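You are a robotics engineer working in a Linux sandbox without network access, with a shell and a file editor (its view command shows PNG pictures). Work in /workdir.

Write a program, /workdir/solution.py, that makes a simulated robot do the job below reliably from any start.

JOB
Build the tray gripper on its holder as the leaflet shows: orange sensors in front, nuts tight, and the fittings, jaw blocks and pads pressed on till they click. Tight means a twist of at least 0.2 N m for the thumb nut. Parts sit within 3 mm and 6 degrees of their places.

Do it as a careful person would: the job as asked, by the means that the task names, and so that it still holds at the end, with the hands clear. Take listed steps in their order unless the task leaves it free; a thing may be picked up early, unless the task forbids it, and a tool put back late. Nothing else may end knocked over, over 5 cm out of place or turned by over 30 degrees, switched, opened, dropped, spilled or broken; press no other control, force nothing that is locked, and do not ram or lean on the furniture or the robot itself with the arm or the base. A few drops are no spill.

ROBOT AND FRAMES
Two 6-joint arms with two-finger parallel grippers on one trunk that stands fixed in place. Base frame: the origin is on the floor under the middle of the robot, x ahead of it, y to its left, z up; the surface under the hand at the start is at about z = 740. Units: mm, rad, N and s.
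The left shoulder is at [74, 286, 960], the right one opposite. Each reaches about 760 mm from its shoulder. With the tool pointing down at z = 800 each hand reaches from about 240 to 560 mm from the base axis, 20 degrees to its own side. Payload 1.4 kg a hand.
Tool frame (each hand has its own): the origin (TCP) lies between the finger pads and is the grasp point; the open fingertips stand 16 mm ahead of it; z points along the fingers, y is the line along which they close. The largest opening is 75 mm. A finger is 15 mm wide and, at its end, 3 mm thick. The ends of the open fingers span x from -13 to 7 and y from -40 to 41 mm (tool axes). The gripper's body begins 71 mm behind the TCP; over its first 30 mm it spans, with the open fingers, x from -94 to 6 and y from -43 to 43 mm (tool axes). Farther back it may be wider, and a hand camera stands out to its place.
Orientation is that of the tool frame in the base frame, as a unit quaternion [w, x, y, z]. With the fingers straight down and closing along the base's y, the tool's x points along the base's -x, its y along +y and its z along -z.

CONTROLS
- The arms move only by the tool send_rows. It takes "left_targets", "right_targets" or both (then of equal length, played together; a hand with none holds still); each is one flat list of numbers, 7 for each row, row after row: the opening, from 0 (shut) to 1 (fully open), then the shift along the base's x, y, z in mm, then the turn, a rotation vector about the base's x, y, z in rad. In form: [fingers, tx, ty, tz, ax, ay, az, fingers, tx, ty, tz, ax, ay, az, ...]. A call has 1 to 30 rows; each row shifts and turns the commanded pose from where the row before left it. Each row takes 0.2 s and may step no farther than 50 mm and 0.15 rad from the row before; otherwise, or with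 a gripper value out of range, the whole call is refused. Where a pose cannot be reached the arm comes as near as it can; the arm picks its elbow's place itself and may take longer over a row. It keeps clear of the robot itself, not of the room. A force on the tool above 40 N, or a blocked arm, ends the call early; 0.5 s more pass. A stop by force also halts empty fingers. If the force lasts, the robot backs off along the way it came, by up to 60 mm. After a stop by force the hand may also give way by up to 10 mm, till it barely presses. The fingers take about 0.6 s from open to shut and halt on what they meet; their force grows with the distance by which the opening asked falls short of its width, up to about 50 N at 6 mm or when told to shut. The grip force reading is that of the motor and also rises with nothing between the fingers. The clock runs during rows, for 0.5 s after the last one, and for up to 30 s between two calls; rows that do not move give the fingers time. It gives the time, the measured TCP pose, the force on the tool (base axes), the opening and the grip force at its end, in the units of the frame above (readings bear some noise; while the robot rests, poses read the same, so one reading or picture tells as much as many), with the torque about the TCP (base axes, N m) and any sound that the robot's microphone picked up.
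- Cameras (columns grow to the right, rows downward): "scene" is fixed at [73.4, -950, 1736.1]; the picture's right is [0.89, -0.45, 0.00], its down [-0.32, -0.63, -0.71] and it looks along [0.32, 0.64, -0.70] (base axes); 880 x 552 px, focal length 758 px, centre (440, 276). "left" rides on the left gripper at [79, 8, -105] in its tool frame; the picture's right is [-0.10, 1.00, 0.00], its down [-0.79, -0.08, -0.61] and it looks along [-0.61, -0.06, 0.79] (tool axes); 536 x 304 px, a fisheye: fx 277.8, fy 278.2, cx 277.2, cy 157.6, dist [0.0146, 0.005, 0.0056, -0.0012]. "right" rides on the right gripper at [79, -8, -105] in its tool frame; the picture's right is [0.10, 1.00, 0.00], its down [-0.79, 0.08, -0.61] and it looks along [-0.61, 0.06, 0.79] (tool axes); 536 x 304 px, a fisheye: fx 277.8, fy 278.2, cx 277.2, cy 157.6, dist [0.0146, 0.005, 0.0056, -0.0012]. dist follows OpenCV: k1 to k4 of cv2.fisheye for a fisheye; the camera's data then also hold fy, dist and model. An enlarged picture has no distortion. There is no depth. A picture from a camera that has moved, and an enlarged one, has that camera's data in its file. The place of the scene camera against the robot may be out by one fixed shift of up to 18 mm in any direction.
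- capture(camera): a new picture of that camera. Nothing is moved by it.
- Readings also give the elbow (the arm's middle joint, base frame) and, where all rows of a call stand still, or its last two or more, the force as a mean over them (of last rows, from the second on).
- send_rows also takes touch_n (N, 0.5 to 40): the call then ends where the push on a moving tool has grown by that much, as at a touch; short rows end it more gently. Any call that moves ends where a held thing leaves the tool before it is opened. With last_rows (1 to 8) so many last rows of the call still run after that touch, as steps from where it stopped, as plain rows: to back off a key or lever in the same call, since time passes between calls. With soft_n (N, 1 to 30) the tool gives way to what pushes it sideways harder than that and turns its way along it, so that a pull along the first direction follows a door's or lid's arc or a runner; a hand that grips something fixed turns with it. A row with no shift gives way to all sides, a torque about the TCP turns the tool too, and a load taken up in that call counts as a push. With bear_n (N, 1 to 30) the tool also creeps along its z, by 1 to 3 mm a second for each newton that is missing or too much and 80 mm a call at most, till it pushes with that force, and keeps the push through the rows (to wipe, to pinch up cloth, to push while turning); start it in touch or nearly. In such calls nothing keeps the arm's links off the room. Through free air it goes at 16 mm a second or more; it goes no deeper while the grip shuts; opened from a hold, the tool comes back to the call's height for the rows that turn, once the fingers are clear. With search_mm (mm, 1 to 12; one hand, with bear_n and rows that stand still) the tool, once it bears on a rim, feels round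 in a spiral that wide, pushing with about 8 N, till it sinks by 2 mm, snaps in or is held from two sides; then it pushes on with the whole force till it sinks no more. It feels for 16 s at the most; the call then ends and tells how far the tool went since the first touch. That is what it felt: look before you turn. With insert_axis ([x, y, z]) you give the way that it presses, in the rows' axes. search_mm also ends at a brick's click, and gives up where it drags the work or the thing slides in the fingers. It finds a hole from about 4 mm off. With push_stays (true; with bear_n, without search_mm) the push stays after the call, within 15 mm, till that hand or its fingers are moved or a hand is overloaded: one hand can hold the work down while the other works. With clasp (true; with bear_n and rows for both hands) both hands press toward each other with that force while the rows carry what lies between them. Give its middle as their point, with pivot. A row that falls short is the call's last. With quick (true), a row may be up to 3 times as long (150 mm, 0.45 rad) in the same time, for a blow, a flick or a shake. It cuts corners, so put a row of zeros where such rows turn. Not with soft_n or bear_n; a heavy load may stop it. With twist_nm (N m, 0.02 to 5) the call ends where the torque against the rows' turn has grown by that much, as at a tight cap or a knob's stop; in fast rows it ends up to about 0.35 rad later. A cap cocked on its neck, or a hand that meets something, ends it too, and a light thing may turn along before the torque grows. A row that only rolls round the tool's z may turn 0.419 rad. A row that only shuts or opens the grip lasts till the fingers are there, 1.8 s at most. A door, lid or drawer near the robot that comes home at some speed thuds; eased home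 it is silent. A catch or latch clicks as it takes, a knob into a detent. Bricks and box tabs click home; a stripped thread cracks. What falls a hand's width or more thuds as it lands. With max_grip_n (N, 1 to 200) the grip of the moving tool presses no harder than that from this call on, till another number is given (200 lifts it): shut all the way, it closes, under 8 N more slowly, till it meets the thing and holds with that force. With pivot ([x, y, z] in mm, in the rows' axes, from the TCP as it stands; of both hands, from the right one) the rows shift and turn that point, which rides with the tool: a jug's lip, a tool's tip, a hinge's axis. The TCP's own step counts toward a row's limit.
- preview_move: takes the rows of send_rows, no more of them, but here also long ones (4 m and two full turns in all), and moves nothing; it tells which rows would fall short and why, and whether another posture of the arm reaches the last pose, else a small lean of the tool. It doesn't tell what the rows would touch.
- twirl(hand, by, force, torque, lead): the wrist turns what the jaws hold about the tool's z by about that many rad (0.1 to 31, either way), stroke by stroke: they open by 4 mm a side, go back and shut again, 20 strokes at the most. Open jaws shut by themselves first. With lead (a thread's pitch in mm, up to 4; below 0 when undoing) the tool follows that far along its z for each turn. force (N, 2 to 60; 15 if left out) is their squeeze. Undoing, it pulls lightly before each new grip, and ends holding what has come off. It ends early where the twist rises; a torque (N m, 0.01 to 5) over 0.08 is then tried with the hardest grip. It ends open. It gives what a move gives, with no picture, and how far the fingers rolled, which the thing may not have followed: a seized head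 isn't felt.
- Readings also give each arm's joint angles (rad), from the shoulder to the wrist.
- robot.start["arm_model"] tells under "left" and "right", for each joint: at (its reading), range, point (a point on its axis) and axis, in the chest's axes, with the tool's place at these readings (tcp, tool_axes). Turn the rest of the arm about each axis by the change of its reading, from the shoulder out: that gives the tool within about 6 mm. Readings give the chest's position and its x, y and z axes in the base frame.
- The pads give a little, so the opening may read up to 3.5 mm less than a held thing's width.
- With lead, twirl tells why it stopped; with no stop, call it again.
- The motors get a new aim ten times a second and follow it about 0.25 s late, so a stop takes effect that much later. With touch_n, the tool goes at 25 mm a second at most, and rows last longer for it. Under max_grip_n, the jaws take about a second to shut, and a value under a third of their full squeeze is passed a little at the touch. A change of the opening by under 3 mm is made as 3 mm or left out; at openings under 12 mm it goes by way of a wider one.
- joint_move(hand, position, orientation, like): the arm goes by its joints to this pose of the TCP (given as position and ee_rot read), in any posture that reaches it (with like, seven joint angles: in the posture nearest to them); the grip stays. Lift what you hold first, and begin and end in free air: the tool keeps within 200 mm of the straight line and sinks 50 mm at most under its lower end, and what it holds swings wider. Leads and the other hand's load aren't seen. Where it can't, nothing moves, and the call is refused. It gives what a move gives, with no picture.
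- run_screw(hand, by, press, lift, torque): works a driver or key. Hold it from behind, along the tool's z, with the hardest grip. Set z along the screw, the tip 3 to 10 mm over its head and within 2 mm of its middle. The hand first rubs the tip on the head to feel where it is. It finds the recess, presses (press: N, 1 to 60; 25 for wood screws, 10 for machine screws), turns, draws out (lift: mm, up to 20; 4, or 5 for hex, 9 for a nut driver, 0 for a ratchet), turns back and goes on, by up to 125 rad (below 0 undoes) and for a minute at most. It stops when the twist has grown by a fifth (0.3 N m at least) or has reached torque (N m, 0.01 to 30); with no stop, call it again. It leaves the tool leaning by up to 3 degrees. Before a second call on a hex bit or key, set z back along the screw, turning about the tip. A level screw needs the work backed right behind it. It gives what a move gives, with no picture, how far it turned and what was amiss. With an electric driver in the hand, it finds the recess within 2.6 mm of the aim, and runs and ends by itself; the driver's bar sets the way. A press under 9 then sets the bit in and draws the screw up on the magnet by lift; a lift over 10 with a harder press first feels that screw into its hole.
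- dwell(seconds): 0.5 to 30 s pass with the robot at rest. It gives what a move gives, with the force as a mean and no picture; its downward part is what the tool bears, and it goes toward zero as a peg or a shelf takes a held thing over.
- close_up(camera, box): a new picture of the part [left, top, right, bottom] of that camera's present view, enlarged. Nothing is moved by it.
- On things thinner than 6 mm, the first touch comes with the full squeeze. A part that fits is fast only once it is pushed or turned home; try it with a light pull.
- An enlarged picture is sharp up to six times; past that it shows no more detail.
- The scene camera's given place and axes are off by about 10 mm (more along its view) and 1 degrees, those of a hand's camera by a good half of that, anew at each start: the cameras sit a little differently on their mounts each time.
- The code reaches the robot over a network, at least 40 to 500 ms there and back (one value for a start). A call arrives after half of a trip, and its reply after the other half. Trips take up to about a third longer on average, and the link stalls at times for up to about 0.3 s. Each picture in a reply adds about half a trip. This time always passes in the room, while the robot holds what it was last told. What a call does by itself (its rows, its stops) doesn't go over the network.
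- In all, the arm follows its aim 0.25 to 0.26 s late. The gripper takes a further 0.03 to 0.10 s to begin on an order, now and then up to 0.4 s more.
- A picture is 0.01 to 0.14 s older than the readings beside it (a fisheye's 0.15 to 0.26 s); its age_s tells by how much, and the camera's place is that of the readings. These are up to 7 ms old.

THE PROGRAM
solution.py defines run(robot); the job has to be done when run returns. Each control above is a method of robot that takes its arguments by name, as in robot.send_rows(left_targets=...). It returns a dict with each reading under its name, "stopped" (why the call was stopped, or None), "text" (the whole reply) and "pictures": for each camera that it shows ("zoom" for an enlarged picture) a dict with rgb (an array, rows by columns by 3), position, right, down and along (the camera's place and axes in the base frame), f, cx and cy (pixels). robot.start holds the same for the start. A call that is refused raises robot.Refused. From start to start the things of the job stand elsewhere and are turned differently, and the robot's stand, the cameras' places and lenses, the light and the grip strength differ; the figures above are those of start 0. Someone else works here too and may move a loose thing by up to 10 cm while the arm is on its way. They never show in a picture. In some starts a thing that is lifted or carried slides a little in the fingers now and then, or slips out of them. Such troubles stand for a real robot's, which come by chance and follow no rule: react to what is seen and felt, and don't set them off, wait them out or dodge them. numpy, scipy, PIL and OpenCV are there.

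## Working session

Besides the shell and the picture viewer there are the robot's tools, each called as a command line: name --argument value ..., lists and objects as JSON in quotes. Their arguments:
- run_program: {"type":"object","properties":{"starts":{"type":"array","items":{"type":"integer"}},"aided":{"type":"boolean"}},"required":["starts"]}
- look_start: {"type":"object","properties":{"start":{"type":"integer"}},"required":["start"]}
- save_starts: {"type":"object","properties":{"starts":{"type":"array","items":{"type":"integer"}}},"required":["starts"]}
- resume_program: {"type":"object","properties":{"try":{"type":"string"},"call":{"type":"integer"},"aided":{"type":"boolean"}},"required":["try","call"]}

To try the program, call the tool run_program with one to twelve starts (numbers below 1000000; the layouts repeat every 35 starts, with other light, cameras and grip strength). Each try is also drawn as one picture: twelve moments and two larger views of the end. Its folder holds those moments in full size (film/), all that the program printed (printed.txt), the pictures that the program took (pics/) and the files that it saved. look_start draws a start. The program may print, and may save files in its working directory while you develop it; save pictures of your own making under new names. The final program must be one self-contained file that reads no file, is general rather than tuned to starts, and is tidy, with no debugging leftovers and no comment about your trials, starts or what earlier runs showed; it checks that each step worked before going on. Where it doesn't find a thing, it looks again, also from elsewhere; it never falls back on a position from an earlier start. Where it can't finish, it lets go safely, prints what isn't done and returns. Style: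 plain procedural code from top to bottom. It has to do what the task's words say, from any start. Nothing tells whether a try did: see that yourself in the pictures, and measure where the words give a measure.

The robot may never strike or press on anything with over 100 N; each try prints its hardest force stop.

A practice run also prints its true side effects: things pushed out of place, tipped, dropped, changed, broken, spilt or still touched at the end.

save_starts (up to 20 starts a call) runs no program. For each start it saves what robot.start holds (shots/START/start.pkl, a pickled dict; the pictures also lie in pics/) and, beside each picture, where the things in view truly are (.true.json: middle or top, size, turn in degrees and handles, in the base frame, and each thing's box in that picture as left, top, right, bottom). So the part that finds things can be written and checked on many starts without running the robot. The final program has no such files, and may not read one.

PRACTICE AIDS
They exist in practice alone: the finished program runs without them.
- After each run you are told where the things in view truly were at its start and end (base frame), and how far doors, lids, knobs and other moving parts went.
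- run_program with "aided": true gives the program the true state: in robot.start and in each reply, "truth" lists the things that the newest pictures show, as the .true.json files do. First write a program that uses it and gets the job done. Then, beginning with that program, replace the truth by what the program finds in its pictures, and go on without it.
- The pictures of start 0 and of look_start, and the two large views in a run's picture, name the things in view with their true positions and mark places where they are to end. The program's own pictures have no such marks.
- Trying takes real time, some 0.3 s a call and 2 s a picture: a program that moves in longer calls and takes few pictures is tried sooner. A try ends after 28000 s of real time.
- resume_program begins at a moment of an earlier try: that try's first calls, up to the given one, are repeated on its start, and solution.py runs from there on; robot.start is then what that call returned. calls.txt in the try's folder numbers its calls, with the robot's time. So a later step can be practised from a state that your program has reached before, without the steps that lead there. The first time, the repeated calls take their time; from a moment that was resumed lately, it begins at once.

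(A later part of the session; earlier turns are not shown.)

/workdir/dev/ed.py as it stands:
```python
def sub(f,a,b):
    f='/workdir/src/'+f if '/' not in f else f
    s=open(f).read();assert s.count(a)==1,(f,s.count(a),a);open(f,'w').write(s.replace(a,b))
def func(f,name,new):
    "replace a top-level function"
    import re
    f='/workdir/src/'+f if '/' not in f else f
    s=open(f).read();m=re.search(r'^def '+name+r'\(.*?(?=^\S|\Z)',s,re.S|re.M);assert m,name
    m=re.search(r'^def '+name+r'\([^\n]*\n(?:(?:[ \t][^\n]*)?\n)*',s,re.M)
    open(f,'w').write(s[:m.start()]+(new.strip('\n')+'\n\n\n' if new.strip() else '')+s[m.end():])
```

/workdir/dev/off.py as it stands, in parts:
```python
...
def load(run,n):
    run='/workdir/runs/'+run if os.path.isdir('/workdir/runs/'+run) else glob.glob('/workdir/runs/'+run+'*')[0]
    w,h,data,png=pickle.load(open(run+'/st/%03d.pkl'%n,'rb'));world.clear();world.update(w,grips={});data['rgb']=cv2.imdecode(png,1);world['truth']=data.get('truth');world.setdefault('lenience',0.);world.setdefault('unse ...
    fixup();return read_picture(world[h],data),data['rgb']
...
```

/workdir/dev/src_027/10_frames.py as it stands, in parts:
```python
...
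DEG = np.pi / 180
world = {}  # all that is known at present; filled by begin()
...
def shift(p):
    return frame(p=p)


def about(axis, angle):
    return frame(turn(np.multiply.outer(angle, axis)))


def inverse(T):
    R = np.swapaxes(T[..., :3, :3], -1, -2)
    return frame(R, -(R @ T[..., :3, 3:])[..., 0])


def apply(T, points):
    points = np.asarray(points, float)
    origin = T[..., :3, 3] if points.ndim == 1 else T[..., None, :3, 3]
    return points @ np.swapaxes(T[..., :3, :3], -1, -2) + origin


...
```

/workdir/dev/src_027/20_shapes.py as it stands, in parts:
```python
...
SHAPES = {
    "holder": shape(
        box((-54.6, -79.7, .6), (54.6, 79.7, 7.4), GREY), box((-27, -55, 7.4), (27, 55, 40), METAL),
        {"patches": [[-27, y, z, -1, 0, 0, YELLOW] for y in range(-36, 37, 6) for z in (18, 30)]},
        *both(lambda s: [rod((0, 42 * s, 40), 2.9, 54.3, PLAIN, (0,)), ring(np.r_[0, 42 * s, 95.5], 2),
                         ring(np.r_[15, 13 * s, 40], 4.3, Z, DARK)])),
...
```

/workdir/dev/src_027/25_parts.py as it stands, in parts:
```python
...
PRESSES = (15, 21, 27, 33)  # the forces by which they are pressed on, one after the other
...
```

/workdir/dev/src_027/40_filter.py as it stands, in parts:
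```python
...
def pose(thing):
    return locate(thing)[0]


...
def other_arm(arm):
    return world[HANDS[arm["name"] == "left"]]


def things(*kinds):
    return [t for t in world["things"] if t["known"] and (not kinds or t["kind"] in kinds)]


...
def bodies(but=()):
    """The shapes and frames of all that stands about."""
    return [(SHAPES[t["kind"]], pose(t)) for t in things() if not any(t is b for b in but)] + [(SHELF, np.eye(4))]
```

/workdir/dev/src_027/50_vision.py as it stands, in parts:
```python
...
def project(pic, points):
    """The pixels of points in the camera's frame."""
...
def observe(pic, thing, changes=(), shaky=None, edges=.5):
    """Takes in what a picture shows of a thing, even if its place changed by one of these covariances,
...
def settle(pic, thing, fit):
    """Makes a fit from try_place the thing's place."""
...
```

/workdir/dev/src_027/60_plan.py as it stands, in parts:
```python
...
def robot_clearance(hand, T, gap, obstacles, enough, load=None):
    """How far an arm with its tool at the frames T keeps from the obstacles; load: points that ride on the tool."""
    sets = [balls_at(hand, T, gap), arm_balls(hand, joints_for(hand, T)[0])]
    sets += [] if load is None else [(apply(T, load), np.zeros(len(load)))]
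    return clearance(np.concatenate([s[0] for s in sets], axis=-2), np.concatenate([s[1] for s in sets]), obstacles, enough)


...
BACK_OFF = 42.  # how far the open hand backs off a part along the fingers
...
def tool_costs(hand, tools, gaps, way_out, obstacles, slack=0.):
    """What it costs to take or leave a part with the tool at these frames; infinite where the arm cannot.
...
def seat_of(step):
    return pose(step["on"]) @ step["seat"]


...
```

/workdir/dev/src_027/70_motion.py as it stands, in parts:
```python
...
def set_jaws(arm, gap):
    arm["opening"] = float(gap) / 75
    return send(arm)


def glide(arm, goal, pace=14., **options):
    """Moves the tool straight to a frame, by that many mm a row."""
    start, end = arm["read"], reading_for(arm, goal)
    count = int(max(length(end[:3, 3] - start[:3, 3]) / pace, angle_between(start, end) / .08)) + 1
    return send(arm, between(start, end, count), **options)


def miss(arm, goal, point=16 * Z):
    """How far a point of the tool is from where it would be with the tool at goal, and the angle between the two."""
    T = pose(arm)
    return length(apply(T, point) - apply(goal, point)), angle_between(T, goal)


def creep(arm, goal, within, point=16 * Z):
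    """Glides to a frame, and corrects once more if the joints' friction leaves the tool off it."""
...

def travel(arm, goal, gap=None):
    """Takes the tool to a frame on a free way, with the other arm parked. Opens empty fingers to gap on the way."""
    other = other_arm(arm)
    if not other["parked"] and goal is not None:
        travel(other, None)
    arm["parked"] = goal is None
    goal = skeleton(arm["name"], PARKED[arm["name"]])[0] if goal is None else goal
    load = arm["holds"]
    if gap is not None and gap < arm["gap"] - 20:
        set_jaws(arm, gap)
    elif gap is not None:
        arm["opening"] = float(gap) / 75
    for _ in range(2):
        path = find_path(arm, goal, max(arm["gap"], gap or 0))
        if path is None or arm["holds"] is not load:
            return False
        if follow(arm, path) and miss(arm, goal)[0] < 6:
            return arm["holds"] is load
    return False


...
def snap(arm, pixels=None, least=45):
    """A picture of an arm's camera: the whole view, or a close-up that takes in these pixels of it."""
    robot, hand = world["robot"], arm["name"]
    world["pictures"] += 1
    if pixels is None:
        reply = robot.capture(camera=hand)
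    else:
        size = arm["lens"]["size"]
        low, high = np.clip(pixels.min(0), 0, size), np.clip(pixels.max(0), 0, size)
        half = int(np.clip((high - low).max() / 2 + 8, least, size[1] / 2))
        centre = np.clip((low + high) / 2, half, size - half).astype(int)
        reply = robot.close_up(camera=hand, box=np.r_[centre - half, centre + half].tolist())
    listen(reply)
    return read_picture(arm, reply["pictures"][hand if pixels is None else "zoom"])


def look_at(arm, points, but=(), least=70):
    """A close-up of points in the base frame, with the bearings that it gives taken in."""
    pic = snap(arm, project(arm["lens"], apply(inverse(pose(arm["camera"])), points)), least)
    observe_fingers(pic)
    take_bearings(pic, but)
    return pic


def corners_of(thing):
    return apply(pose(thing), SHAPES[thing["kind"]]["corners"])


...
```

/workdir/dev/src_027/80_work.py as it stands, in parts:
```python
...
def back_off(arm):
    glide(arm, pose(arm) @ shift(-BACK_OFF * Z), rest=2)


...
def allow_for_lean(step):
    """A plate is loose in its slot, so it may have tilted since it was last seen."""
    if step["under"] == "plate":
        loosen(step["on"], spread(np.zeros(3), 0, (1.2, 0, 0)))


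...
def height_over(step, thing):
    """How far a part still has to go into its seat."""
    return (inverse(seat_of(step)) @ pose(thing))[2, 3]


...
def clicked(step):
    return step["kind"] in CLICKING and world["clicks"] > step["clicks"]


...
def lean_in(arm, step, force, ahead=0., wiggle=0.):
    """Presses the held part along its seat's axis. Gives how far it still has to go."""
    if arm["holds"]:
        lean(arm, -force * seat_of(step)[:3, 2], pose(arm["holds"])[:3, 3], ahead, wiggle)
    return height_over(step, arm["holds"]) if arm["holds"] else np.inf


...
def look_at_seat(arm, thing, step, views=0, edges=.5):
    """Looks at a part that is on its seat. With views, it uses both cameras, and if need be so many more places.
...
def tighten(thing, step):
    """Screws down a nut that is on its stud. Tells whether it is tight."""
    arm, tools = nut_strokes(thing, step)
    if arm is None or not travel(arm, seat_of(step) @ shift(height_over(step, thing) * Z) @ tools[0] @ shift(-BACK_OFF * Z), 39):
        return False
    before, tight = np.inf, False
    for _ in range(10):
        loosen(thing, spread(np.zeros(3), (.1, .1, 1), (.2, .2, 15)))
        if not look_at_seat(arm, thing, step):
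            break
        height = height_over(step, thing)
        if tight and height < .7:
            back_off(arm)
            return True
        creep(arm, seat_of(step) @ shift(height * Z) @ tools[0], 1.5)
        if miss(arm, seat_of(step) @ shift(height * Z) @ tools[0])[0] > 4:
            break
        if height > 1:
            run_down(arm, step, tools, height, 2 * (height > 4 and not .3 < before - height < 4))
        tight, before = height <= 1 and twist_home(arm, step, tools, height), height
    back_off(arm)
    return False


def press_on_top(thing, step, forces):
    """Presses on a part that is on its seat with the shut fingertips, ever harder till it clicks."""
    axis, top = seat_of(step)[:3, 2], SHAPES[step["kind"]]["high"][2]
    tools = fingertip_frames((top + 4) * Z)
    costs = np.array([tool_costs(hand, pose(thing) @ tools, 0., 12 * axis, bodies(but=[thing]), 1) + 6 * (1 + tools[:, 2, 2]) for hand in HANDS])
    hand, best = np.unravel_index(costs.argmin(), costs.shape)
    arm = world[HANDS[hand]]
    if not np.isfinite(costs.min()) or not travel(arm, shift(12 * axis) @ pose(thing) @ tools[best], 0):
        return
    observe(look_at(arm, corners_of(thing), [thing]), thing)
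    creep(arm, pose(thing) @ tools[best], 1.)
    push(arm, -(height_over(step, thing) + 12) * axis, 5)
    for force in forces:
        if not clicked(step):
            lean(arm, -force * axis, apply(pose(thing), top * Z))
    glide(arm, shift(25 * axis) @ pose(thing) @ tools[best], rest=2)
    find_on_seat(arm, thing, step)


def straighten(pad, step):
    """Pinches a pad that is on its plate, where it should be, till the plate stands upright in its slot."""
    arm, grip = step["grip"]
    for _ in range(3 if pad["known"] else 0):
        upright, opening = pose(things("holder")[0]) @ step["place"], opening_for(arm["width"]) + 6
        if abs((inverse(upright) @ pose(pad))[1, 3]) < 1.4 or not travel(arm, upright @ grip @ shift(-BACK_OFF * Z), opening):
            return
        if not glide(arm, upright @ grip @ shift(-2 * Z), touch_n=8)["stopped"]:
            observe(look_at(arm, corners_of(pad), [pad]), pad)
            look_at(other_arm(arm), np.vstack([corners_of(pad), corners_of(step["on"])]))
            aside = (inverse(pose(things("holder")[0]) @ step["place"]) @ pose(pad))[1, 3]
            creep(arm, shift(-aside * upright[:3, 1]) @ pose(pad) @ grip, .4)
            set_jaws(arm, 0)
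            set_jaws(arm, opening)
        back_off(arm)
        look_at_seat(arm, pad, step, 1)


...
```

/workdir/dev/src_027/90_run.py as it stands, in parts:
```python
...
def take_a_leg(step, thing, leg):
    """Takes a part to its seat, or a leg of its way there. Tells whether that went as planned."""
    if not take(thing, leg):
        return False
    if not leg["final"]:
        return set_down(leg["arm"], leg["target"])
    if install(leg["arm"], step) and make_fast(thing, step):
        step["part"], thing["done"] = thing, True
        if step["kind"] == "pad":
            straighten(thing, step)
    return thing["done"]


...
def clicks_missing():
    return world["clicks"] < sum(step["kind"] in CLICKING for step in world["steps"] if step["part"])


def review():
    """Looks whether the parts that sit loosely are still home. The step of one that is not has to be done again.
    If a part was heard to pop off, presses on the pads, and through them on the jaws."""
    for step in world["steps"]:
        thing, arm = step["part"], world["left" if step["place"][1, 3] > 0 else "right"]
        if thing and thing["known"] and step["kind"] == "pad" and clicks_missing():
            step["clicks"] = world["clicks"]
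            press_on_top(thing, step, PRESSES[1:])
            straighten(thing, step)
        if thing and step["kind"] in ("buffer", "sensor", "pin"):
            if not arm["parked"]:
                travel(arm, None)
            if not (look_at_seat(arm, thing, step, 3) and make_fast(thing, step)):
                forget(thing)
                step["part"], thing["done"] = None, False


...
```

```bash
cd /workdir; sed -n 372,545p src/50_vision.py; sed -n 75,137p src/55_fallen.py
```

```text
    shown = inside(pic, pixels) & (length(points - camera[:3, 3]) < 650) & ~hidden(camera[:3, 3], points, bodies() + hands_in(pic))
    world["green"] += shown * (2 * look_up(pic["colours"], 0, pixels, GREEN) - 1)


def pixel_grid(pic):
    """Every fourth pixel of every fourth row."""
    return np.stack(np.meshgrid(*(np.arange(1.5, size, 4.) for size in pic["size"])), axis=-1).reshape(-1, 2)


def full_size(pic, values):
    """A map of all pixels from the values at pixel_grid."""
    values = values.reshape(-1, len(np.arange(1.5, pic["size"][0], 4.))).astype(np.float32)
    return cv2.resize(values, tuple(map(int, pic["size"])), interpolation=cv2.INTER_NEAREST)


def open_pixels(pic):
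    """A mask of the pixels in which no known thing shows (1), and which also lie on the table nearby (2)."""
    points, eye = table_points(pic, pixel_grid(pic)), pose(pic["arm"]["camera"])[:3, 3]
    free = ~(hidden(eye, points, bodies(), -3.) | hidden(eye, points, hands_in(pic), -2.))
    free = cv2.erode(full_size(pic, free * (1 + (length(points - eye) < 600))), np.ones((3, 3))).astype(np.uint8)
    green, top = cv2.erode((pic["colours"][0][..., GREEN] > 0).astype(np.uint8), np.ones((5, 5))), np.ones_like(free)
    if green.any():
        cv2.fillConvexPoly(top, cv2.convexHull(cv2.findNonZero(green)), 2)
    return np.minimum(free, top)


def blobs(pic, mask):
    """The connected spots of a mask, largest first: their pixels and their area on the table."""
    count, labels, stats, centres = cv2.connectedComponentsWithStats(mask.astype(np.uint8))
    scales = length(table_points(pic, centres, 15) - pose(pic["arm"]["camera"])[:3, 3]) / pic["f"][0]
    areas = stats[:, 4] * scales ** 2
    return [(np.argwhere(labels == i)[:, ::-1].astype(float), areas[i])
            for i in np.argsort(-areas) if i and stats[i, 4] >= 6 and areas[i] > 8]


def guess(pic, kind, rest, pixels, area, free):
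    """Lays a thing on a spot in many ways, and gives the frame whose colours agree best, with their share."""
    body, random = FILLED.get(kind, SHAPES[kind]), world["random"]
    base = resting(kind, rest)
    patches = coloured(body, base[2, :3])
    points, normals, colours = apply(base, patches[:, :3]), patches[:, 3:6] @ base[:3, :3].T, patches[:, 6].astype(int)
    colours[(colours == GREY) & (kind != "holder")] = KINDS[kind]["colour"] if kind in ("head", "plate") else GREY
    seeds = points[(colours == KINDS[kind]["colour"]) & (normals[:, 2] > -.1)]
    count = int(np.clip(2 * area, 600, 2500))
    seeds = seeds[random.integers(len(seeds), size=count)]
    yaws = about(Z, random.uniform(-1, 1, count) * (.3 if kind == "leaflet" else np.pi))
    targets = table_points(pic, pixels[random.integers(len(pixels), size=count)], seeds[:, 2] - TABLE)
    places = shift(targets) @ yaws @ shift(-seeds)
    keep = random.permutation(np.flatnonzero(normals[:, 2] > -.1))[:70]
    view = inverse(pose(pic["arm"]["camera"])) @ places
    spots = apply(view, points[keep])
    facing = (unit(spots) * (normals[keep] @ np.swapaxes(view[:, :3, :3], 1, 2))).sum(-1) < -.2
    at = project(pic, spots)
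    known = (look_up([free[..., None]], 0, at, 0) > 0) & inside(pic, at)
    agree = np.where(known, look_up(pic["colours"], 0, at, colours[keep]), .5)
    share = (agree * facing).sum(1) / (facing.sum(1) + .2)
    return places[share.argmax()] @ base, share.max()


def stands_alone(pic, body, T, free):
    """The share of green round a thing's outline, as far as nothing known is there."""
    corners = project(pic, apply(inverse(pose(pic["arm"]["camera"])) @ T, body["corners"]))
    mask = np.zeros_like(free)
    cv2.fillConvexPoly(mask, cv2.convexHull(corners.round().astype(np.int32)), 1)
    around = (cv2.dilate(mask, np.ones((13, 13))) - cv2.dilate(mask, np.ones((5, 5)))) * (free > 0)
    return (pic["colours"][0][..., GREEN] * around).sum() / (around.sum() + 1e-9)


def has_room(pic, kind, T):
    """Whether a part at T is mostly within the picture and runs through nothing else."""
    points = apply(inverse(pose(pic["arm"]["camera"])) @ T, SHAPES[kind]["edges"][:, :3])
    return inside(pic, project(pic, points)).mean() > .55 and room_for(kind, T, bodies()) > -4


def try_place(pic, thing, T, reach):
    """Fits a thing that may rest on the table within reach of T."""
    body = FILLED.get(thing["kind"], SHAPES[thing["kind"]])
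    put(thing, None, T, np.eye(6))
    put(thing, None, T, play(thing, (60, 60, .3), (.3, .3, 12)))
    C, H = relation(thing, pic["arm"]["camera"])
    sight = unit(inverse(C)[:3, 3] - body["middle"])
    across = np.c_[np.eye(3) - np.outer(sight, sight), np.zeros((3, 3))] @ adjoint(shift(-body["middle"])) / reach
    covariance = np.linalg.inv(np.linalg.inv(H @ world["P"] @ H.T + 1e-9 * np.eye(6)) + across.T @ across)
    fit = match(pic, body, C, covariance, bodies(but=[thing]))
    thing["known"] = False
    if fit:
        level = np.c_[T[:2, :3], np.zeros((2, 3))]
        fit["pinned"] = np.linalg.eigvalsh(level @ fit["weight"] @ level.T)[0] > .1
        fit["T"] = T
    return fit


def settle(pic, thing, fit):
    """Makes a fit from try_place the thing's place."""
    put(thing, None, fit["T"], np.eye(6))
    loose = thing["kind"] not in FIXTURES
    put(thing, None, fit["T"], play(thing, (60, 60, .3 if loose else .1), (.3, .3, 30) if loose else (.05, .05, 30)))
    accept(pic, thing, fit)
    attach(thing, None)
    for kind, T in KIT.get(thing["kind"], ()):
        part = next(t for t in world["things"] if t["kind"] == kind and not t["known"])
        sigma = {"plate": ((.4, .4, .1), (1.5, .3, .3)), "pin": ((.3, .3, .5), (1.2, .7, 0))}.get(kind, ((.25, .25, .1), (.7, .7, 0)))
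        put(part, thing, T, spread(KINDS[kind]["travel"] / 2 * Z, *sigma))


def edges_found(pic, body, C, blockers):
    """Which of a shape's edge points in view have an edge of the picture close by."""
    pixels, normals, _ = image_edges(pic, C, *in_view(pic, body, C, blockers)[:2])
    return look_up(pic["edges"], 1, pixels, turns_of(normals)) > .25


def turn_over(pic, thing):
    """Changes a part's frame by a half turn if the picture is the better explained by that. Tells whether it did."""
    body, blockers = SHAPES[thing["kind"]], bodies(but=[thing])
    flips = [half_turn(thing["kind"], axis) for axis in FLIPS.get(thing["kind"], ())]
    fit = flips and match(pic, body, relation(thing, pic["arm"]["camera"])[0], spread(body["middle"], .4, .3), blockers)
    if not fit:
        return False
    merits = [(edges_found(pic, body, fit["C"] @ F, blockers) - .5).sum() + 3 * (pose(thing) @ F)[2, 2] for F in [np.eye(4)] + flips]
    if max(merits) > merits[0] + 4:
        attach(thing, thing["on"], flips[np.argmax(merits[1:])])
    return max(merits) > merits[0] + 4


def identify(pic, thing, pixels, area, free):
    """The best way in which a spot can be that thing, or None."""
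    kind, fits = thing["kind"], []
    body = FILLED.get(kind, SHAPES[kind])
    for rest in KINDS[kind]["rests"]:
        T, share = guess(pic, kind, rest, pixels, area, free)
        centre = apply(T, body["middle"] * (kind not in FIXTURES))
        for yaw in {"stand": (0, 90), "holder": (0, 180), "rack": (0, 180)}.get(kind, (0,)) if share > .65 else ():
            fits.append(try_place(pic, thing, shift(centre) @ about(Z, yaw * DEG) @ shift(-centre) @ T, 2 + .06 * body["radius"]))
    camera = pose(pic["arm"]["camera"])
    fits = [fit for fit in fits if convincing(fit) and fit["colours"] > .7 and fit["pinned"]
            and fit["edges"] > {"leaflet": .9, "stand": .52 + 18 / fit["count"]}.get(kind, .72 - world["lenience"] / 2)
            and (kind != "leaflet" or fit["count"] > 56 - 120 * world["lenience"])
            and (kind in FIXTURES or has_room(pic, kind, camera @ fit["C"]) and stands_alone(pic, body, camera @ fit["C"], free) > .6)]
    return max(fits, key=lambda fit: merit(fit, fit["T"]), default=None)


SPOT_AREAS = {"holder": (200, 3e3), "rack": (20, 2e3), "block": (30, 600), "leaflet": (4e3, 1e6), "stand": (3e3, 4e4),
              "head": (1200, 3e4), "adapter": (2500, 3e4), "jaw": (700, 2e4), "nut": (200, 3e3), "pad": (400, 1.5e4),
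              "buffer": (100, 1e3), "sensor": (60, 800), "fitting": (25, 400), "pin": (70, 600), "plate": (1500, 2e4),
              "dowel": (8, 400)}


def recognise(pic, kinds):
    """Looks in a picture for the things of these kinds whose place is not known. Gives the open pixels that are left."""
    free = open_pixels(pic)
    for kind in kinds:
        colour = pic["colours"][0][..., KINDS[kind]["colour"]] > 0
        tried = np.zeros(free.shape, bool)
        while thing := next((t for t in world["things"] if t["kind"] == kind and not t["known"]), None):
            low, high = SPOT_AREAS[kind]
            spot = next(((p, a) for p, a in blobs(pic, colour & ~tried & (free > 1)) if low < a < high), None)
            if spot is None:
                break
            fit = identify(pic, thing, *spot, free)
            if fit:
                settle(pic, thing, fit)
                turn_over(pic, thing)
                free = open_pixels(pic)
            else:
                tried[tuple(spot[0].astype(int).T[::-1])] = True
    return free




def room_for(kind, T, obstacles):
    """How far a part at the frames T keeps from the table and the obstacles."""
    return clearance(apply(T, np.vstack([SHAPES[kind]["edges"][:, :3], SHAPES[kind]["patches"][:, :3]])), 0., obstacles, 20)


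def holes_for(kind):
    """Where a part may stick after a fall: in a fixture, or in the seat that is being worked on. Gives things and frames."""
    holes = [(fixture, pose(fixture) @ T) for fixture in things(*KIT) for part, T in KIT[fixture["kind"]] if part == kind]
    return holes + [(s["on"], pose(s["on"]) @ s["seat"]) for s in world["steps"] if s["kind"] == kind and "seat" in s and not s["part"]]


def support(kind, fit, sight):
    """Adds to a fit the frame near it, along the line of sight, at which the part touches something or sticks
    in a hole, and how far off that is."""
    for holder, home in holes_for(kind):
        tip = inverse(home) @ fit["T"]
        if -3 < tip[2, 3] < KINDS[kind]["travel"] - 1.5 and length(tip[:2, 3]) < (12 if kind == "plate" else 5) and tip[2, 2] > .9:
            return fit.update(on=holder, off=0.)
    slides = np.arange(-12., 12.5)
    frames = shift(np.outer(slides, sight)) @ fit["T"]
    firm, every = (room_for(kind, frames, obstacles) for obstacles in (bodies(but=loose_things()), bodies()))
    off = np.abs(slides) + 3 * (np.maximum(-firm - .5, 0) + np.maximum(every - .5, 0))
    fit.update(on=None, off=off.min(), T=frames[off.argmin()])


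def fallen_fits(pic, kind, starts):
    """Fits of a part that may lie anyhow in a picture, at these frames or at others, the best first."""
    body, new, camera = SHAPES[kind], what_is_new(pic), pose(pic["arm"]["camera"])
    homes = [T @ shift(share * KINDS[kind]["travel"] * Z) for _, T in holes_for(kind) for share in (0, .6)]
    fits = []
    for T in starts + homes + cast_about(new, kind):
        fit = match(new, body, inverse(camera) @ T, spread(body["middle"], .15 * body["radius"], 10), bodies())
        if fit and fit["edges"] > .4 and (fit := match(new, body, fit["C"], spread(body["middle"], .04 * body["radius"], 3), bodies())):
            found = edges_found(new, body, fit["C"], bodies())
            fit.update(T=camera @ fit["C"], new=found.sum() / (len(found) + 1))
            support(kind, fit, unit(apply(fit["T"], body["middle"]) - camera[:3, 3]))
            fits.append(fit)
    fits = [f for f in fits if f["count"] > 20 and min(f["edges"], f["colours"] + .2, f["new"] + .1) > .6 and f["off"] < 25]
    return sorted(fits, key=lambda fit: .3 * fit["off"] / fit["scale"] - merit(fit) - 20 * fit["new"])


def find_fallen(pic, thing, starts):
    """Looks in a close-up for a part that may lie anyhow, and takes in its place. Tells whether it is there."""
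    kind = thing["kind"]
    for fit in fallen_fits(pic, kind, starts):
        edges, new = fit["edges"] + world["lenience"], fit["new"] + world["lenience"]
        if (min(edges, new) > .72 and fit["count"] * (edges - .62) > 8 and fit["off"] < 8 + 6 * fit["scale"]
                and (fit["colours"] > .7 or fit["count"] * (edges - .75) > 14)):
            put(thing, None, fit["T"], np.eye(6))
            put(thing, None, fit["T"], play(thing, (10, 10, 3 if fit["on"] else 1), 12))
            accept(pic, thing, fit)
            attach(thing, fit["on"])
            thing["doubtful"] = True
            turn_over(pic, thing)
            for other in loose_things():
                if other is not thing and room_for(kind, pose(thing), [(SHAPES[other["kind"]], pose(other))]) < -5:
                    forget(other)
            return True
    return False
```

```bash
cd /workdir; sed -n 1,22p src/10_frames.py; cat > /tmp/p51.py <<'E'
from ed import *
sub('70_motion.py','''def travel(arm, goal, gap=None):
    """Takes the tool to a frame on a free way, with the other arm parked. Opens empty fingers to gap on the way."""
    other = other_arm(arm)
    if not other["parked"] and goal is not None:
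        travel(other, None)
''','''def fingers_free(arm, gap):
    """Whether the fingers can go to that gap where they are, and meet nothing."""
    room = robot_clearance(arm["name"], np.tile(pose(arm), (9, 1, 1)), np.linspace(arm["gap"], gap, 9), bodies(), 3)
    return room.min() > min(2, room[0] - .5)


def travel(arm, goal, gap=None):
    """Takes the tool to a frame on a free way, with the other arm parked; without a frame, parks it.
    Sets empty fingers to gap on the way."""
    other = other_arm(arm)
    if not other["parked"] and goal is not None:
        travel(other, None)
    if gap is not None and not fingers_free(arm, gap) and not travel(arm, None):
        return False
''')
sub('70_motion.py','''    """A picture of an arm's camera: the whole view, or a close-up that takes in these pixels of it."""
    robot, hand = world["robot"], arm["name"]
''','''    """A picture of an arm's camera: the whole view, or a close-up that takes in these pixels of it.
    A picture is older than its readings, so the arm is first given time to settle."""
    robot, hand = world["robot"], arm["name"]
    time.sleep(.3)
''')
sub('80_work.py','''    before, tight = np.inf, False
    for _ in range(10):
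''','''    before, tight = np.inf, False
    for _ in range(14):
''')
sub('80_work.py','''        creep(arm, seat_of(step) @ shift(height * Z) @ tools[0], 1.5)
        if miss(arm, seat_of(step) @ shift(height * Z) @ tools[0])[0] > 4:
            break
        if height > 1:
''','''        start = seat_of(step) @ shift(height * Z) @ tools[0]
        far = miss(arm, start)[0] > 6
        creep(arm, start, 1.5)
        if miss(arm, start)[0] > 4:
            break
        if far:
            continue
        if height > 1:
''')
sub('80_work.py','''                if not clicked(step):
                    lean_in(arm, step, force)
''','''                if not clicked(step) and height_over(step, thing) > -2.5:
                    lean_in(arm, step, force)
''')
func('80_work.py','straighten','''def look_along_plate(arm, pad, step):
    """Looks at a pad, its plate and its jaw from the front, where the plate's lean shows best.
    Gives the pad's frame as it would be on an upright plate."""
    plate, holder = step["on"], things("holder")[0]
    views = pose(holder) @ step["place"] @ np.array([shift((-away, 0, up)) @ about(Y, (180 - tilt) * DEG)
                                                     for away in (100, 130) for up in (10, 30) for tilt in (20, 30)])
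    costs = tool_costs(arm["name"], views, 75., 10 * Z, bodies())
    if np.isfinite(costs.min()) and travel(arm, views[costs.argmin()], 75):
        allow_for_lean(step)
        pic = look_at(arm, np.vstack([corners_of(pad), corners_of(plate["on"])]), [pad, plate])
        observe(pic, plate)
        observe(pic, pad)
    else:
        look_at_seat(arm, pad, step, 1)
    return pose(holder) @ step["place"]


def straighten(pad, step):
    """Pinches a pad that is on its plate, where it should be, till the plate stands upright in its slot."""
    (arm, grip), opening = step["grip"], 32
    for _ in range(5 if pad["known"] else 0):
        upright = look_along_plate(arm, pad, step)
        if abs((inverse(upright) @ pose(pad))[1, 3]) < 1.5 or not travel(arm, upright @ grip @ shift(-BACK_OFF * Z), opening):
            return
        if not glide(arm, upright @ grip @ shift(-2 * Z), touch_n=8)["stopped"]:
            for _ in range(2):
                observe(look_at(arm, corners_of(pad), [pad]), pad)
                creep(arm, upright @ grip, .5)
            set_jaws(arm, 0)
            set_jaws(arm, opening)
        back_off(arm)
''')
sub('90_run.py','''        step["part"], thing["done"] = thing, True
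        if step["kind"] == "pad":
            straighten(thing, step)
''','''        step["part"], thing["done"] = thing, True
''')
sub('90_run.py','''    If a part was heard to pop off, presses on the pads, and through them on the jaws."""''','''    If a part was heard to pop off, presses on the pads, and through them on the jaws. Sets the plates upright."""''')
sub('90_run.py','''        if thing and thing["known"] and step["kind"] == "pad" and clicks_missing():
            step["clicks"] = world["clicks"]
            press_on_top(thing, step, PRESSES[1:])
            straighten(thing, step)
''','''        if thing and thing["known"] and step["kind"] == "pad":
            if clicks_missing():
                step["clicks"] = world["clicks"]
                press_on_top(thing, step, PRESSES[1:])
            straighten(thing, step)
''')
E
cd dev; PYTHONPATH=. python3 /tmp/p51.py; cd ..; grep -n "^import\|^from" src/*.py
```

```text
"""Builds the tray gripper on its holder, in the order of the leaflet.

The hand cameras find every thing by fitting its shape to the edges and colours of a picture.
One Kalman filter holds the places of all things and the errors of both arms and cameras.
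A planner picks the arm and the grip for each part, and sets the part down to take it anew
where no single grip serves. Units are mm, rad, N and s; frames are 4 x 4 matrices.
"""
import cv2
import numpy as np
from scipy.spatial import ConvexHull
from scipy.spatial.transform import Rotation

TABLE = 740.0
HANDS = ("left", "right")
X, Y, Z = np.eye(3)
DEG = np.pi / 180

world = {}  # all that is known at present; filled by begin()


# ---------------------------------------------------------------------------------- frames

src/10_frames.py:8:import cv2
src/10_frames.py:9:import numpy as np
src/10_frames.py:10:from scipy.spatial import ConvexHull
src/10_frames.py:11:from scipy.spatial.transform import Rotation
```

```bash
cd /workdir; sed -i 's/^import cv2$/import time\n\nimport cv2/' src/10_frames.py; python3 build.py dev/hook.py; cat > /tmp/b.py <<'E'
import sys;sys.path.insert(0,'/workdir/dev')
from off import *
load('027_start53',124);print('free',[fingers_free(world['left'],g) for g in (0,18,26,75)])
for r in sorted(glob.glob('/workdir/runs/027_*')):
    n=int(sorted(os.listdir(r+'/st'))[-1][:3]);load(os.path.basename(r),n);out=[]
    for step in world['steps'][-2:]:
        arm=step['grip'][0];holder=things('holder')[0]
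        views = pose(holder) @ step["place"] @ np.array([shift((-away, 0, up)) @ about(Y, (180 - tilt) * DEG) for away in (100, 130) for up in (10, 30) for tilt in (20, 30)])
        c=tool_costs(arm["name"], views, 75., 10 * Z, bodies())
        cam=views[c.argmin()]@arm['camera']['base'];pts=np.vstack([apply(pose(step['part']),SHAPES['pad']['corners']),apply(pose(step['on']['on']),SHAPES['jaw']['corners'])])
        px=project(arm['lens'],apply(inverse(cam),pts))
        out.append(f"{arm['name'][0]} {np.isfinite(c).sum()} best {c.argmin()} {c.min():.1f} {px.min(0).round()} {px.max(0).round()}")
    print(r[-2:],pose(holder)[:2,3].round(),out)
E
python3 /tmp/b.py
```

```text
2838 lines
free [np.False_, np.False_, np.False_, np.False_]
35 [431. -54.] ['r 8 best 0 0.7 [253.  61.] [291. 245.]', 'r 8 best 4 0.9 [254.  86.] [285. 252.]']
37 [481.   0.] ['r 8 best 4 0.8 [253.  86.] [287. 252.]', 'r 4 best 5 1.3 [255.  62.] [289. 225.]']
38 [433.  53.] ['r 8 best 0 0.8 [253.  62.] [291. 245.]', 'l 8 best 0 0.7 [264.  61.] [299. 244.]']
39 [433. -49.] ['r 8 best 0 0.7 [253.  61.] [291. 245.]', 'r 8 best 4 0.8 [253.  86.] [286. 252.]']
40 [531. 100.] ['r 7 best 4 1.0 [252.  87.] [287. 263.]', 'l 8 best 4 0.7 [267.  87.] [302. 253.]']
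43 [431. -51.] ['r 8 best 0 0.7 [252.  61.] [290. 245.]', 'r 8 best 4 0.8 [253.  87.] [286. 252.]']
44 [428.  -1.] ['r 8 best 0 0.8 [254.  62.] [291. 245.]', 'r 7 best 4 1.1 [254.  86.] [288. 253.]']
45 [430.   2.] ['r 8 best 0 0.7 [254.  61.] [292. 245.]', 'r 7 best 4 1.0 [254.  86.] [288. 252.]']
46 [482.  52.] ['r 8 best 4 0.8 [252.  85.] [287. 251.]', 'l 8 best 4 0.7 [267.  87.] [300. 253.]']
51 [482.  51.] ['r 8 best 4 0.8 [252.  86.] [287. 252.]', 'l 8 best 0 0.7 [263.  61.] [300. 244.]']
53 [433. 152.] ['r 7 best 4 1.1 [253.  86.] [287. 249.]', 'l 8 best 0 0.7 [264.  61.] [301. 245.]']
54 [531. 149.] ['r 3 best 5 1.2 [257.  61.] [287. 225.]', 'l 8 best 4 0.8 [266.  86.] [300. 252.]']
```

```bash
cd /workdir; python3 - <<'E'
import ast,re,collections
src=open('dev/sol.py').read();tree=ast.parse(src)
names=collections.Counter(n.id for n in ast.walk(tree) if isinstance(n,ast.Name) and isinstance(n.ctx,ast.Load))
for n in tree.body:
    if isinstance(n,ast.FunctionDef):
        if not names[n.name] and n.name!='run': print('unused func',n.name)
        loads={m.id for m in ast.walk(n) if isinstance(m,ast.Name) and isinstance(m.ctx,ast.Load)}
        stores={m.id for m in ast.walk(n) if isinstance(m,ast.Name) and isinstance(m.ctx,ast.Store)}|{a.arg for a in n.args.args}
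        u=[s for s in stores-loads if s!='_']
        if u: print('unused in',n.name,u)
    elif isinstance(n,ast.Assign):
        for t in ast.walk(n.targets[0]):
            if isinstance(t,ast.Name) and not names[t.id]: print('unused global',t.id)
keys=collections.Counter(re.findall(r'"([a-z ]+)"',src))+collections.Counter(re.findall(r'[(, ]([a-z]+)=',src))
print([k for k,c in keys.items() if c==1 and f'"{k}"' in src])
L=src.split('\n');print(collections.Counter(min(len(l)//10*10,170) for l in L if len(l)>=120))
E
cat build.py; sed -n 22,110p src/10_frames.py; sed -n 1,75p src/55_fallen.py
```

```text
unused in blobs ['count']
['fy', 'cx', 'cy', 'model', 'fisheye', 'down', 'along', 'position', 'heard', 'snap', 'click', 'pop', 'thud', 'leant on', 'text', 'zoom', 'torque']
Counter({120: 59, 130: 28, 140: 6})
import glob,sys
s=''.join(open(f).read() for f in sorted(glob.glob('/workdir/src/*.py')))
open('/workdir/dev/sol.py','w').write(s)
if 'final' in sys.argv: open('/workdir/solution.py','w').write(s.rstrip()+'\n')
for a in sys.argv[1:]:
    if a.endswith('.py'): s+='\n'+open(a).read()
if any(a.endswith('.py') for a in sys.argv[1:]): open('/workdir/solution.py','w').write(s)
print(len(s.splitlines()),'lines')

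# ---------------------------------------------------------------------------------- frames

def length(v):
    return np.sqrt(np.sum(np.square(v), axis=-1))


def unit(v):
    return v / (length(v)[..., None] + 1e-12)


def turn(v):
    """The rotation matrices of rotation vectors."""
    v = np.asarray(v, float)
    return cv2.Rodrigues(v)[0] if v.ndim == 1 else Rotation.from_rotvec(v).as_matrix()


def turn_vector(R):
    return Rotation.from_matrix(R).as_rotvec()


def frame(R=np.eye(3), p=(0, 0, 0)):
    R, p = np.asarray(R, float), np.asarray(p, float)
    T = np.zeros(np.broadcast_shapes(R.shape[:-2], p.shape[:-1]) + (4, 4))
    T[..., :3, :3], T[..., :3, 3], T[..., 3, 3] = R, p, 1
    return T


def shift(p):
    return frame(p=p)


def about(axis, angle):
    return frame(turn(np.multiply.outer(angle, axis)))


def inverse(T):
    R = np.swapaxes(T[..., :3, :3], -1, -2)
    return frame(R, -(R @ T[..., :3, 3:])[..., 0])


def apply(T, points):
    points = np.asarray(points, float)
    origin = T[..., :3, 3] if points.ndim == 1 else T[..., None, :3, 3]
    return points @ np.swapaxes(T[..., :3, :3], -1, -2) + origin


def twist(x):
    """The frame of a small shift and turn, given as six numbers."""
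    return frame(turn(x[..., 3:]), x[..., :3])


def untwist(T):
    return np.concatenate([T[..., :3, 3], turn_vector(T[..., :3, :3])], axis=-1)


def adjoint(T):
    """Carries twists from the frame T to the frame that T is given in."""
    R, A = T[:3, :3], np.zeros((6, 6))
    A[:3, :3], A[3:, 3:], A[:3, 3:] = R, R, np.cross(T[:3, 3], R.T).T
    return A


def spread(point, along, around):
    """The covariance of a frame that may shift, and turn (in degrees) about one of its points."""
    A = adjoint(shift(point))
    sigma = np.r_[np.broadcast_to(along, 3), np.broadcast_to(around, 3) * DEG]
    return A @ np.diag(sigma ** 2) @ A.T


def between(start, end, count):
    """That many frames on the straight way from start to end."""
    shares = np.arange(1., count + 1)[:, None] / count
    spin = turn_vector(end[:3, :3] @ start[:3, :3].T)
    return frame(turn(shares * spin) @ start[:3, :3], start[:3, 3] + shares * (end[:3, 3] - start[:3, 3]))


def angle_between(T, U):
    return length(turn_vector(np.swapaxes(T[..., :3, :3], -1, -2) @ U[..., :3, :3]))


def square_frame(R, p):
    u, _, vt = np.linalg.svd(R)
    return frame(u @ vt, p)


# ---------------------------------------------------------------------------------- finding parts that fell

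def what_is_new(pic):
    """The picture without the edges of all that is known, and with the distance of the known scene in each pixel."""
    camera, (width, height) = pose(pic["arm"]["camera"]), pic["size"]
    eye, points = camera[:3, 3], table_points(pic, pixel_grid(pic))
    busy = hands_in(pic) + [(SHAPES["leaflet"], pose(t)) for t in things("leaflet")] + [(SHELF, np.eye(4))]
    share = unblocked(eye, points, bodies() + hands_in(pic))
    known = unblocked(eye, points, busy, -2.5) < np.minimum(share + 1e-3, 1)
    depth = share * length(points - eye)
    known |= (depth > 550) | (within_table(eye + share[:, None] * (points - eye)) < -10)
    edges = pic["edges"][0] * (1 - cv2.dilate(full_size(pic, known), np.ones((5, 5))))[..., None]
    for thing in things():
        C = inverse(camera) @ pose(thing)
        points, directions, _ = in_view(pic, SHAPES[thing["kind"]], C, bodies(but=[thing]))
        if len(points):
            strokes = project(pic, apply(C, np.stack([points - 3.5 * directions, points + 3.5 * directions], axis=1)))
            turns, kept = turns_of(image_edges(pic, C, points, directions)[1]), np.ones((8, height, width), np.uint8)
            thickness = int(3 + 2.5 * pic["f"][0] / length(apply(C, points.mean(0))))
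            for k in range(8):
                cv2.polylines(kept[k], strokes[(turns - k + 1) % 8 < 3].round().astype(np.int32), False, 0, thickness)
            edges *= kept.transpose(1, 2, 0)
    return {**pic, **coarser(edges, pic["colours"][0]), "depth": [full_size(pic, depth)[..., None]]}


def attitudes(kind):
    """Many turns in which a part may lie after a fall, most of them near a way in which it can rest."""
    random, rests = world["random"], np.array(KINDS[kind]["rests"])
    count = 500 if KINDS[kind]["sides"] > 2 else 1500
    tilts = frame(turn(random.normal(size=(count, 3)) * random.choice([.05, .2, .5, 1.5], (count, 1))))
    return about(Z, random.uniform(0, 2 * np.pi, count)) @ tilts @ rests[random.integers(len(rests), size=count)]


def lay_on_edges(new, kind, attitude, ways, floors, turns):
    """Lays a part, turned like that, so that its outline runs through an edge pixel, for each of these pixels (its ray,
    the point of the known scene behind it and its edge's turn). Gives the best score, with its frame."""
    body, random, camera = SHAPES[kind], world["random"], pose(new["arm"]["camera"])
    eye, T = camera[:3, 3], resting(kind, attitude, *floors[:, :2].mean(0))
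    points, directions = outline(body, apply(inverse(T), eye))
    if len(points) < 4:
        return -np.inf, T
    keep, patches = random.permutation(len(points))[:60], coloured(body, T[2, :3])
    patches = random.permutation(patches[(unit(apply(inverse(T), eye) - patches[:, :3]) * patches[:, 3:6]).sum(1) > .2])[:25]
    wanted = turns_of(image_edges(new, inverse(camera) @ T, points[keep], directions[keep])[1])
    every = apply(T, np.vstack([points[keep], patches[:, :3]]))
    chosen = every[((wanted == turns[:, None]) + random.random((len(turns), len(keep)))).argmax(1)]
    heights = chosen[:, 2] + (floors[:, 2] - TABLE) * (random.random(len(turns)) < .7)
    moves = eye + ways * ((heights - eye[2]) / np.minimum(ways[:, 2], -.05))[:, None] - chosen
    seen = apply(inverse(camera), every + moves[:, None])
    pixels, n = project(new, seen), len(keep)
    shown = inside(new, pixels) & (length(seen) < look_up(new["depth"], 0, pixels, 0) + 3)
    level = int(np.clip(np.log2(.08 * body["radius"] * new["f"][0] / length(seen[:, 0]).mean()), 0, 4))
    edges = np.where(shown[:, :n], look_up(new["edges"], level, pixels[:, :n], wanted), .15)
    colours = np.where(shown[:, n:], look_up(new["colours"], max(level - 1, 0), pixels[:, n:], patches[:, 6].astype(int)), .4)
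    scores = edges.mean(1) + .4 * (colours.sum(1) + 1) / (len(patches) + 2)
    return scores.max(), shift(moves[scores.argmax()]) @ T


def cast_about(new, kind):
    """Different frames at which a part would explain the new edges of a picture."""
    body, random, camera = SHAPES[kind], world["random"], pose(new["arm"]["camera"])
    strength, tinged = new["edges"][0].max(2), cv2.dilate(new["colours"][0][..., KINDS[kind]["colour"]], np.ones((7, 7)))
    odds = (strength ** 2 * (strength > .15) * (1 + 8 * tinged)).ravel().astype(float) + 1e-12
    rows, columns = np.unravel_index(random.choice(len(odds), 4000, p=odds / odds.sum()), strength.shape)
    ways = rays(new, np.c_[columns, rows]) @ camera[:3, :3].T
    floors, turns = camera[:3, 3] + ways * new["depth"][0][rows, columns], new["edges"][0][rows, columns].argmax(1)
    guesses, found = [], []
    for attitude in attitudes(kind):
        near = random.choice(np.argsort(length(floors - random.choice(floors)))[:random.integers(200, 4000)], 200)
        guesses.append(lay_on_edges(new, kind, attitude, ways[near], floors[near], turns[near]))
    for _, T in sorted(guesses, key=lambda guess: -guess[0]):
        if len(found) < 24 and all(length(apply(T - U, body["middle"])) > .3 * body["radius"] or T[:3, 2] @ U[:3, 2] < .96 for U in found):
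            found.append(T)
    return found
```

```bash
cd /workdir; awk 'length>130{print FILENAME":"FNR": "$0}' src/*.py | sed 's/src\///'; cat dev/ed.py
```

```text
25_parts.py:35:                     + [((0, y, 4), X, 52, (0, 8, 4), 4) for y in (0, -46, 46)] + [((0, y, 5), Z, 10, (20, 7, 0), 6) for y in (-47, 47)]),
25_parts.py:55:                   + [((x, 0, z), Y, 4, (3, 0, 12), 6) for x in (-27.6, 27.6) for z in (14, 55)] + [((0, 0, 13), Y, 4, (14, 0, 11), 6)]
25_parts.py:57:                   + [((x, 0, z), X, width, (0, 2, 12), 3 + abs(x) / 8) for x, width in ((0, 9.9), (-27.6, 8.8), (27.6, 8.8)) for z in (50, 66)]),
50_vision.py:218:     return steps[2:-2] + .25 * (before - after) / np.minimum(before - 2 * here + after, -1e-6), np.where(peak, np.minimum(here, 20), 0)
50_vision.py:372:     shown = inside(pic, pixels) & (length(points - camera[:3, 3]) < 650) & ~hidden(camera[:3, 3], points, bodies() + hands_in(pic))
50_vision.py:473:         sigma = {"plate": ((.4, .4, .1), (1.5, .3, .3)), "pin": ((.3, .3, .5), (1.2, .7, 0))}.get(kind, ((.25, .25, .1), (.7, .7, 0)))
50_vision.py:490:     merits = [(edges_found(pic, body, fit["C"] @ F, blockers) - .5).sum() + 3 * (pose(thing) @ F)[2, 2] for F in [np.eye(4)] + flips]
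50_vision.py:509:             and (kind in FIXTURES or has_room(pic, kind, camera @ fit["C"]) and stands_alone(pic, body, camera @ fit["C"], free) > .6)]
55_fallen.py:72:         if len(found) < 24 and all(length(apply(T - U, body["middle"])) > .3 * body["radius"] or T[:3, 2] @ U[:3, 2] < .96 for U in found):
55_fallen.py:85:     return holes + [(s["on"], pose(s["on"]) @ s["seat"]) for s in world["steps"] if s["kind"] == kind and "seat" in s and not s["part"]]
55_fallen.py:93:         if -3 < tip[2, 3] < KINDS[kind]["travel"] - 1.5 and length(tip[:2, 3]) < (12 if kind == "plate" else 5) and tip[2, 2] > .9:
55_fallen.py:109:         if fit and fit["edges"] > .4 and (fit := match(new, body, fit["C"], spread(body["middle"], .04 * body["radius"], 3), bodies())):
60_plan.py:166: BOLDNESS = ((0, [(0, 0)]), (1, [(0, 0)]), (.5, [(0, 15), (12, 0)]), (1, [(12, 15)]), (2, [(0, 0)]), (1, [(0, 30), (22, 0), (20, 20)]))
60_plan.py:177:         anchors = [depth * Z for depth in (2, 8, 12.5, 16.5)] + [(x, 0, 15.3 - 1 * (width <= 8)) for x in (-5, 5) if 2 in halves or width <= 8]
60_plan.py:180:             for R in turn(np.outer(np.arange(1 if axis[2] and facts["sides"] > 2 else 40) * 9 * DEG, y)) @ np.c_[np.cross(y, z), y, z]:
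60_plan.py:235:     for before, after, needed in ((0 * Z, 0 * Z, 1.), (0 * Z, -BACK_OFF * Z, 4.), (way_out, 0 * Z, 2.), (0 * Z, -.4 * BACK_OFF * Z, 1.5)):
60_plan.py:238:             room = robot_clearance(hand, shift(before) @ tools[near] @ shift(after), gaps[near], obstacles, 8) - needed + 1.3 * slack
60_plan.py:357:     """The part that is best taken for a step and its next leg, by bolder grips where there is no safe one. None if there is none."""
70_motion.py:203:     well = inside(arm["lens"], pixels, 25) * (pixels[..., 1] < arm["lens"]["centre"][1] + 20) * np.clip(1.7 - length(seen) / 300, 0, 1)
70_motion.py:288:         odds = sum(.05 if t["last"] is None else .004 + np.exp(-.5 * (length((points - t["last"])[:, :2]) / 75) ** 2) for t in lost)
80_work.py:27:     correct_relation(thing, arm, inverse(leg["grip"]), B.T @ np.diag([0, .15 ** -2, 0, (.3 * DEG) ** -2, 0, (.3 * DEG) ** -2]) @ B)
80_work.py:47:         if not np.isfinite(tool_costs(arm["name"], tool[None], opening, way_out_of(thing), bodies(but=[thing]), leg["slack"] + .5)[0]):
80_work.py:78:     """Pushes a part that cannot be gripped to a better place, where it then has to be found. Tells whether there is a way to try."""
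80_work.py:83:     if travel(arm, shift(15 * Z) @ tool, 0) and still_there(look_at(arm, np.vstack([corners_of(thing), pose(arm)[:3, 3]]), [thing]), thing):
80_work.py:117:     if thing is None or viewer is not arm and hidden(eye, corners_of(thing), bodies([thing]) + [(hand_shape(arm["gap"]), pose(arm))]).mean() > .8:
80_work.py:127:     if not (travel(arm, tool_for(arm, shift(30 * Z) @ target)) or arm["holds"] and travel(arm, tool_for(arm, shift(20 * Z) @ target))):
80_work.py:156:     places = np.array([resting(kind, about(Z, yaw * DEG) @ rest, *spot) for rest, _ in ways for spot in spots for yaw in range(0, 360, 30)])
80_work.py:276:         creep(arm, tool_for(arm, seat_of(step) @ shift(aside + (depth + 2) * Z) @ spin), .6, relation(arm["holds"], arm)[0][:3, 3])
80_work.py:406:     costs = np.array([tool_costs(hand, pose(thing) @ tools, 0., 12 * axis, bodies(but=[thing]), 1) + 6 * (1 + tools[:, 2, 2]) for hand in HANDS])
def sub(f,a,b):
    f='/workdir/src/'+f if '/' not in f else f
    s=open(f).read();assert s.count(a)==1,(f,s.count(a),a);open(f,'w').write(s.replace(a,b))
def func(f,name,new):
    "replace a top-level function"
    import re
    f='/workdir/src/'+f if '/' not in f else f
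    s=open(f).read();m=re.search(r'^def '+name+r'\(.*?(?=^\S|\Z)',s,re.S|re.M);assert m,name
    m=re.search(r'^def '+name+r'\([^\n]*\n(?:(?:[ \t][^\n]*)?\n)*',s,re.M)
    open(f,'w').write(s[:m.start()]+(new.strip('\n')+'\n\n\n' if new.strip() else '')+s[m.end():])
```

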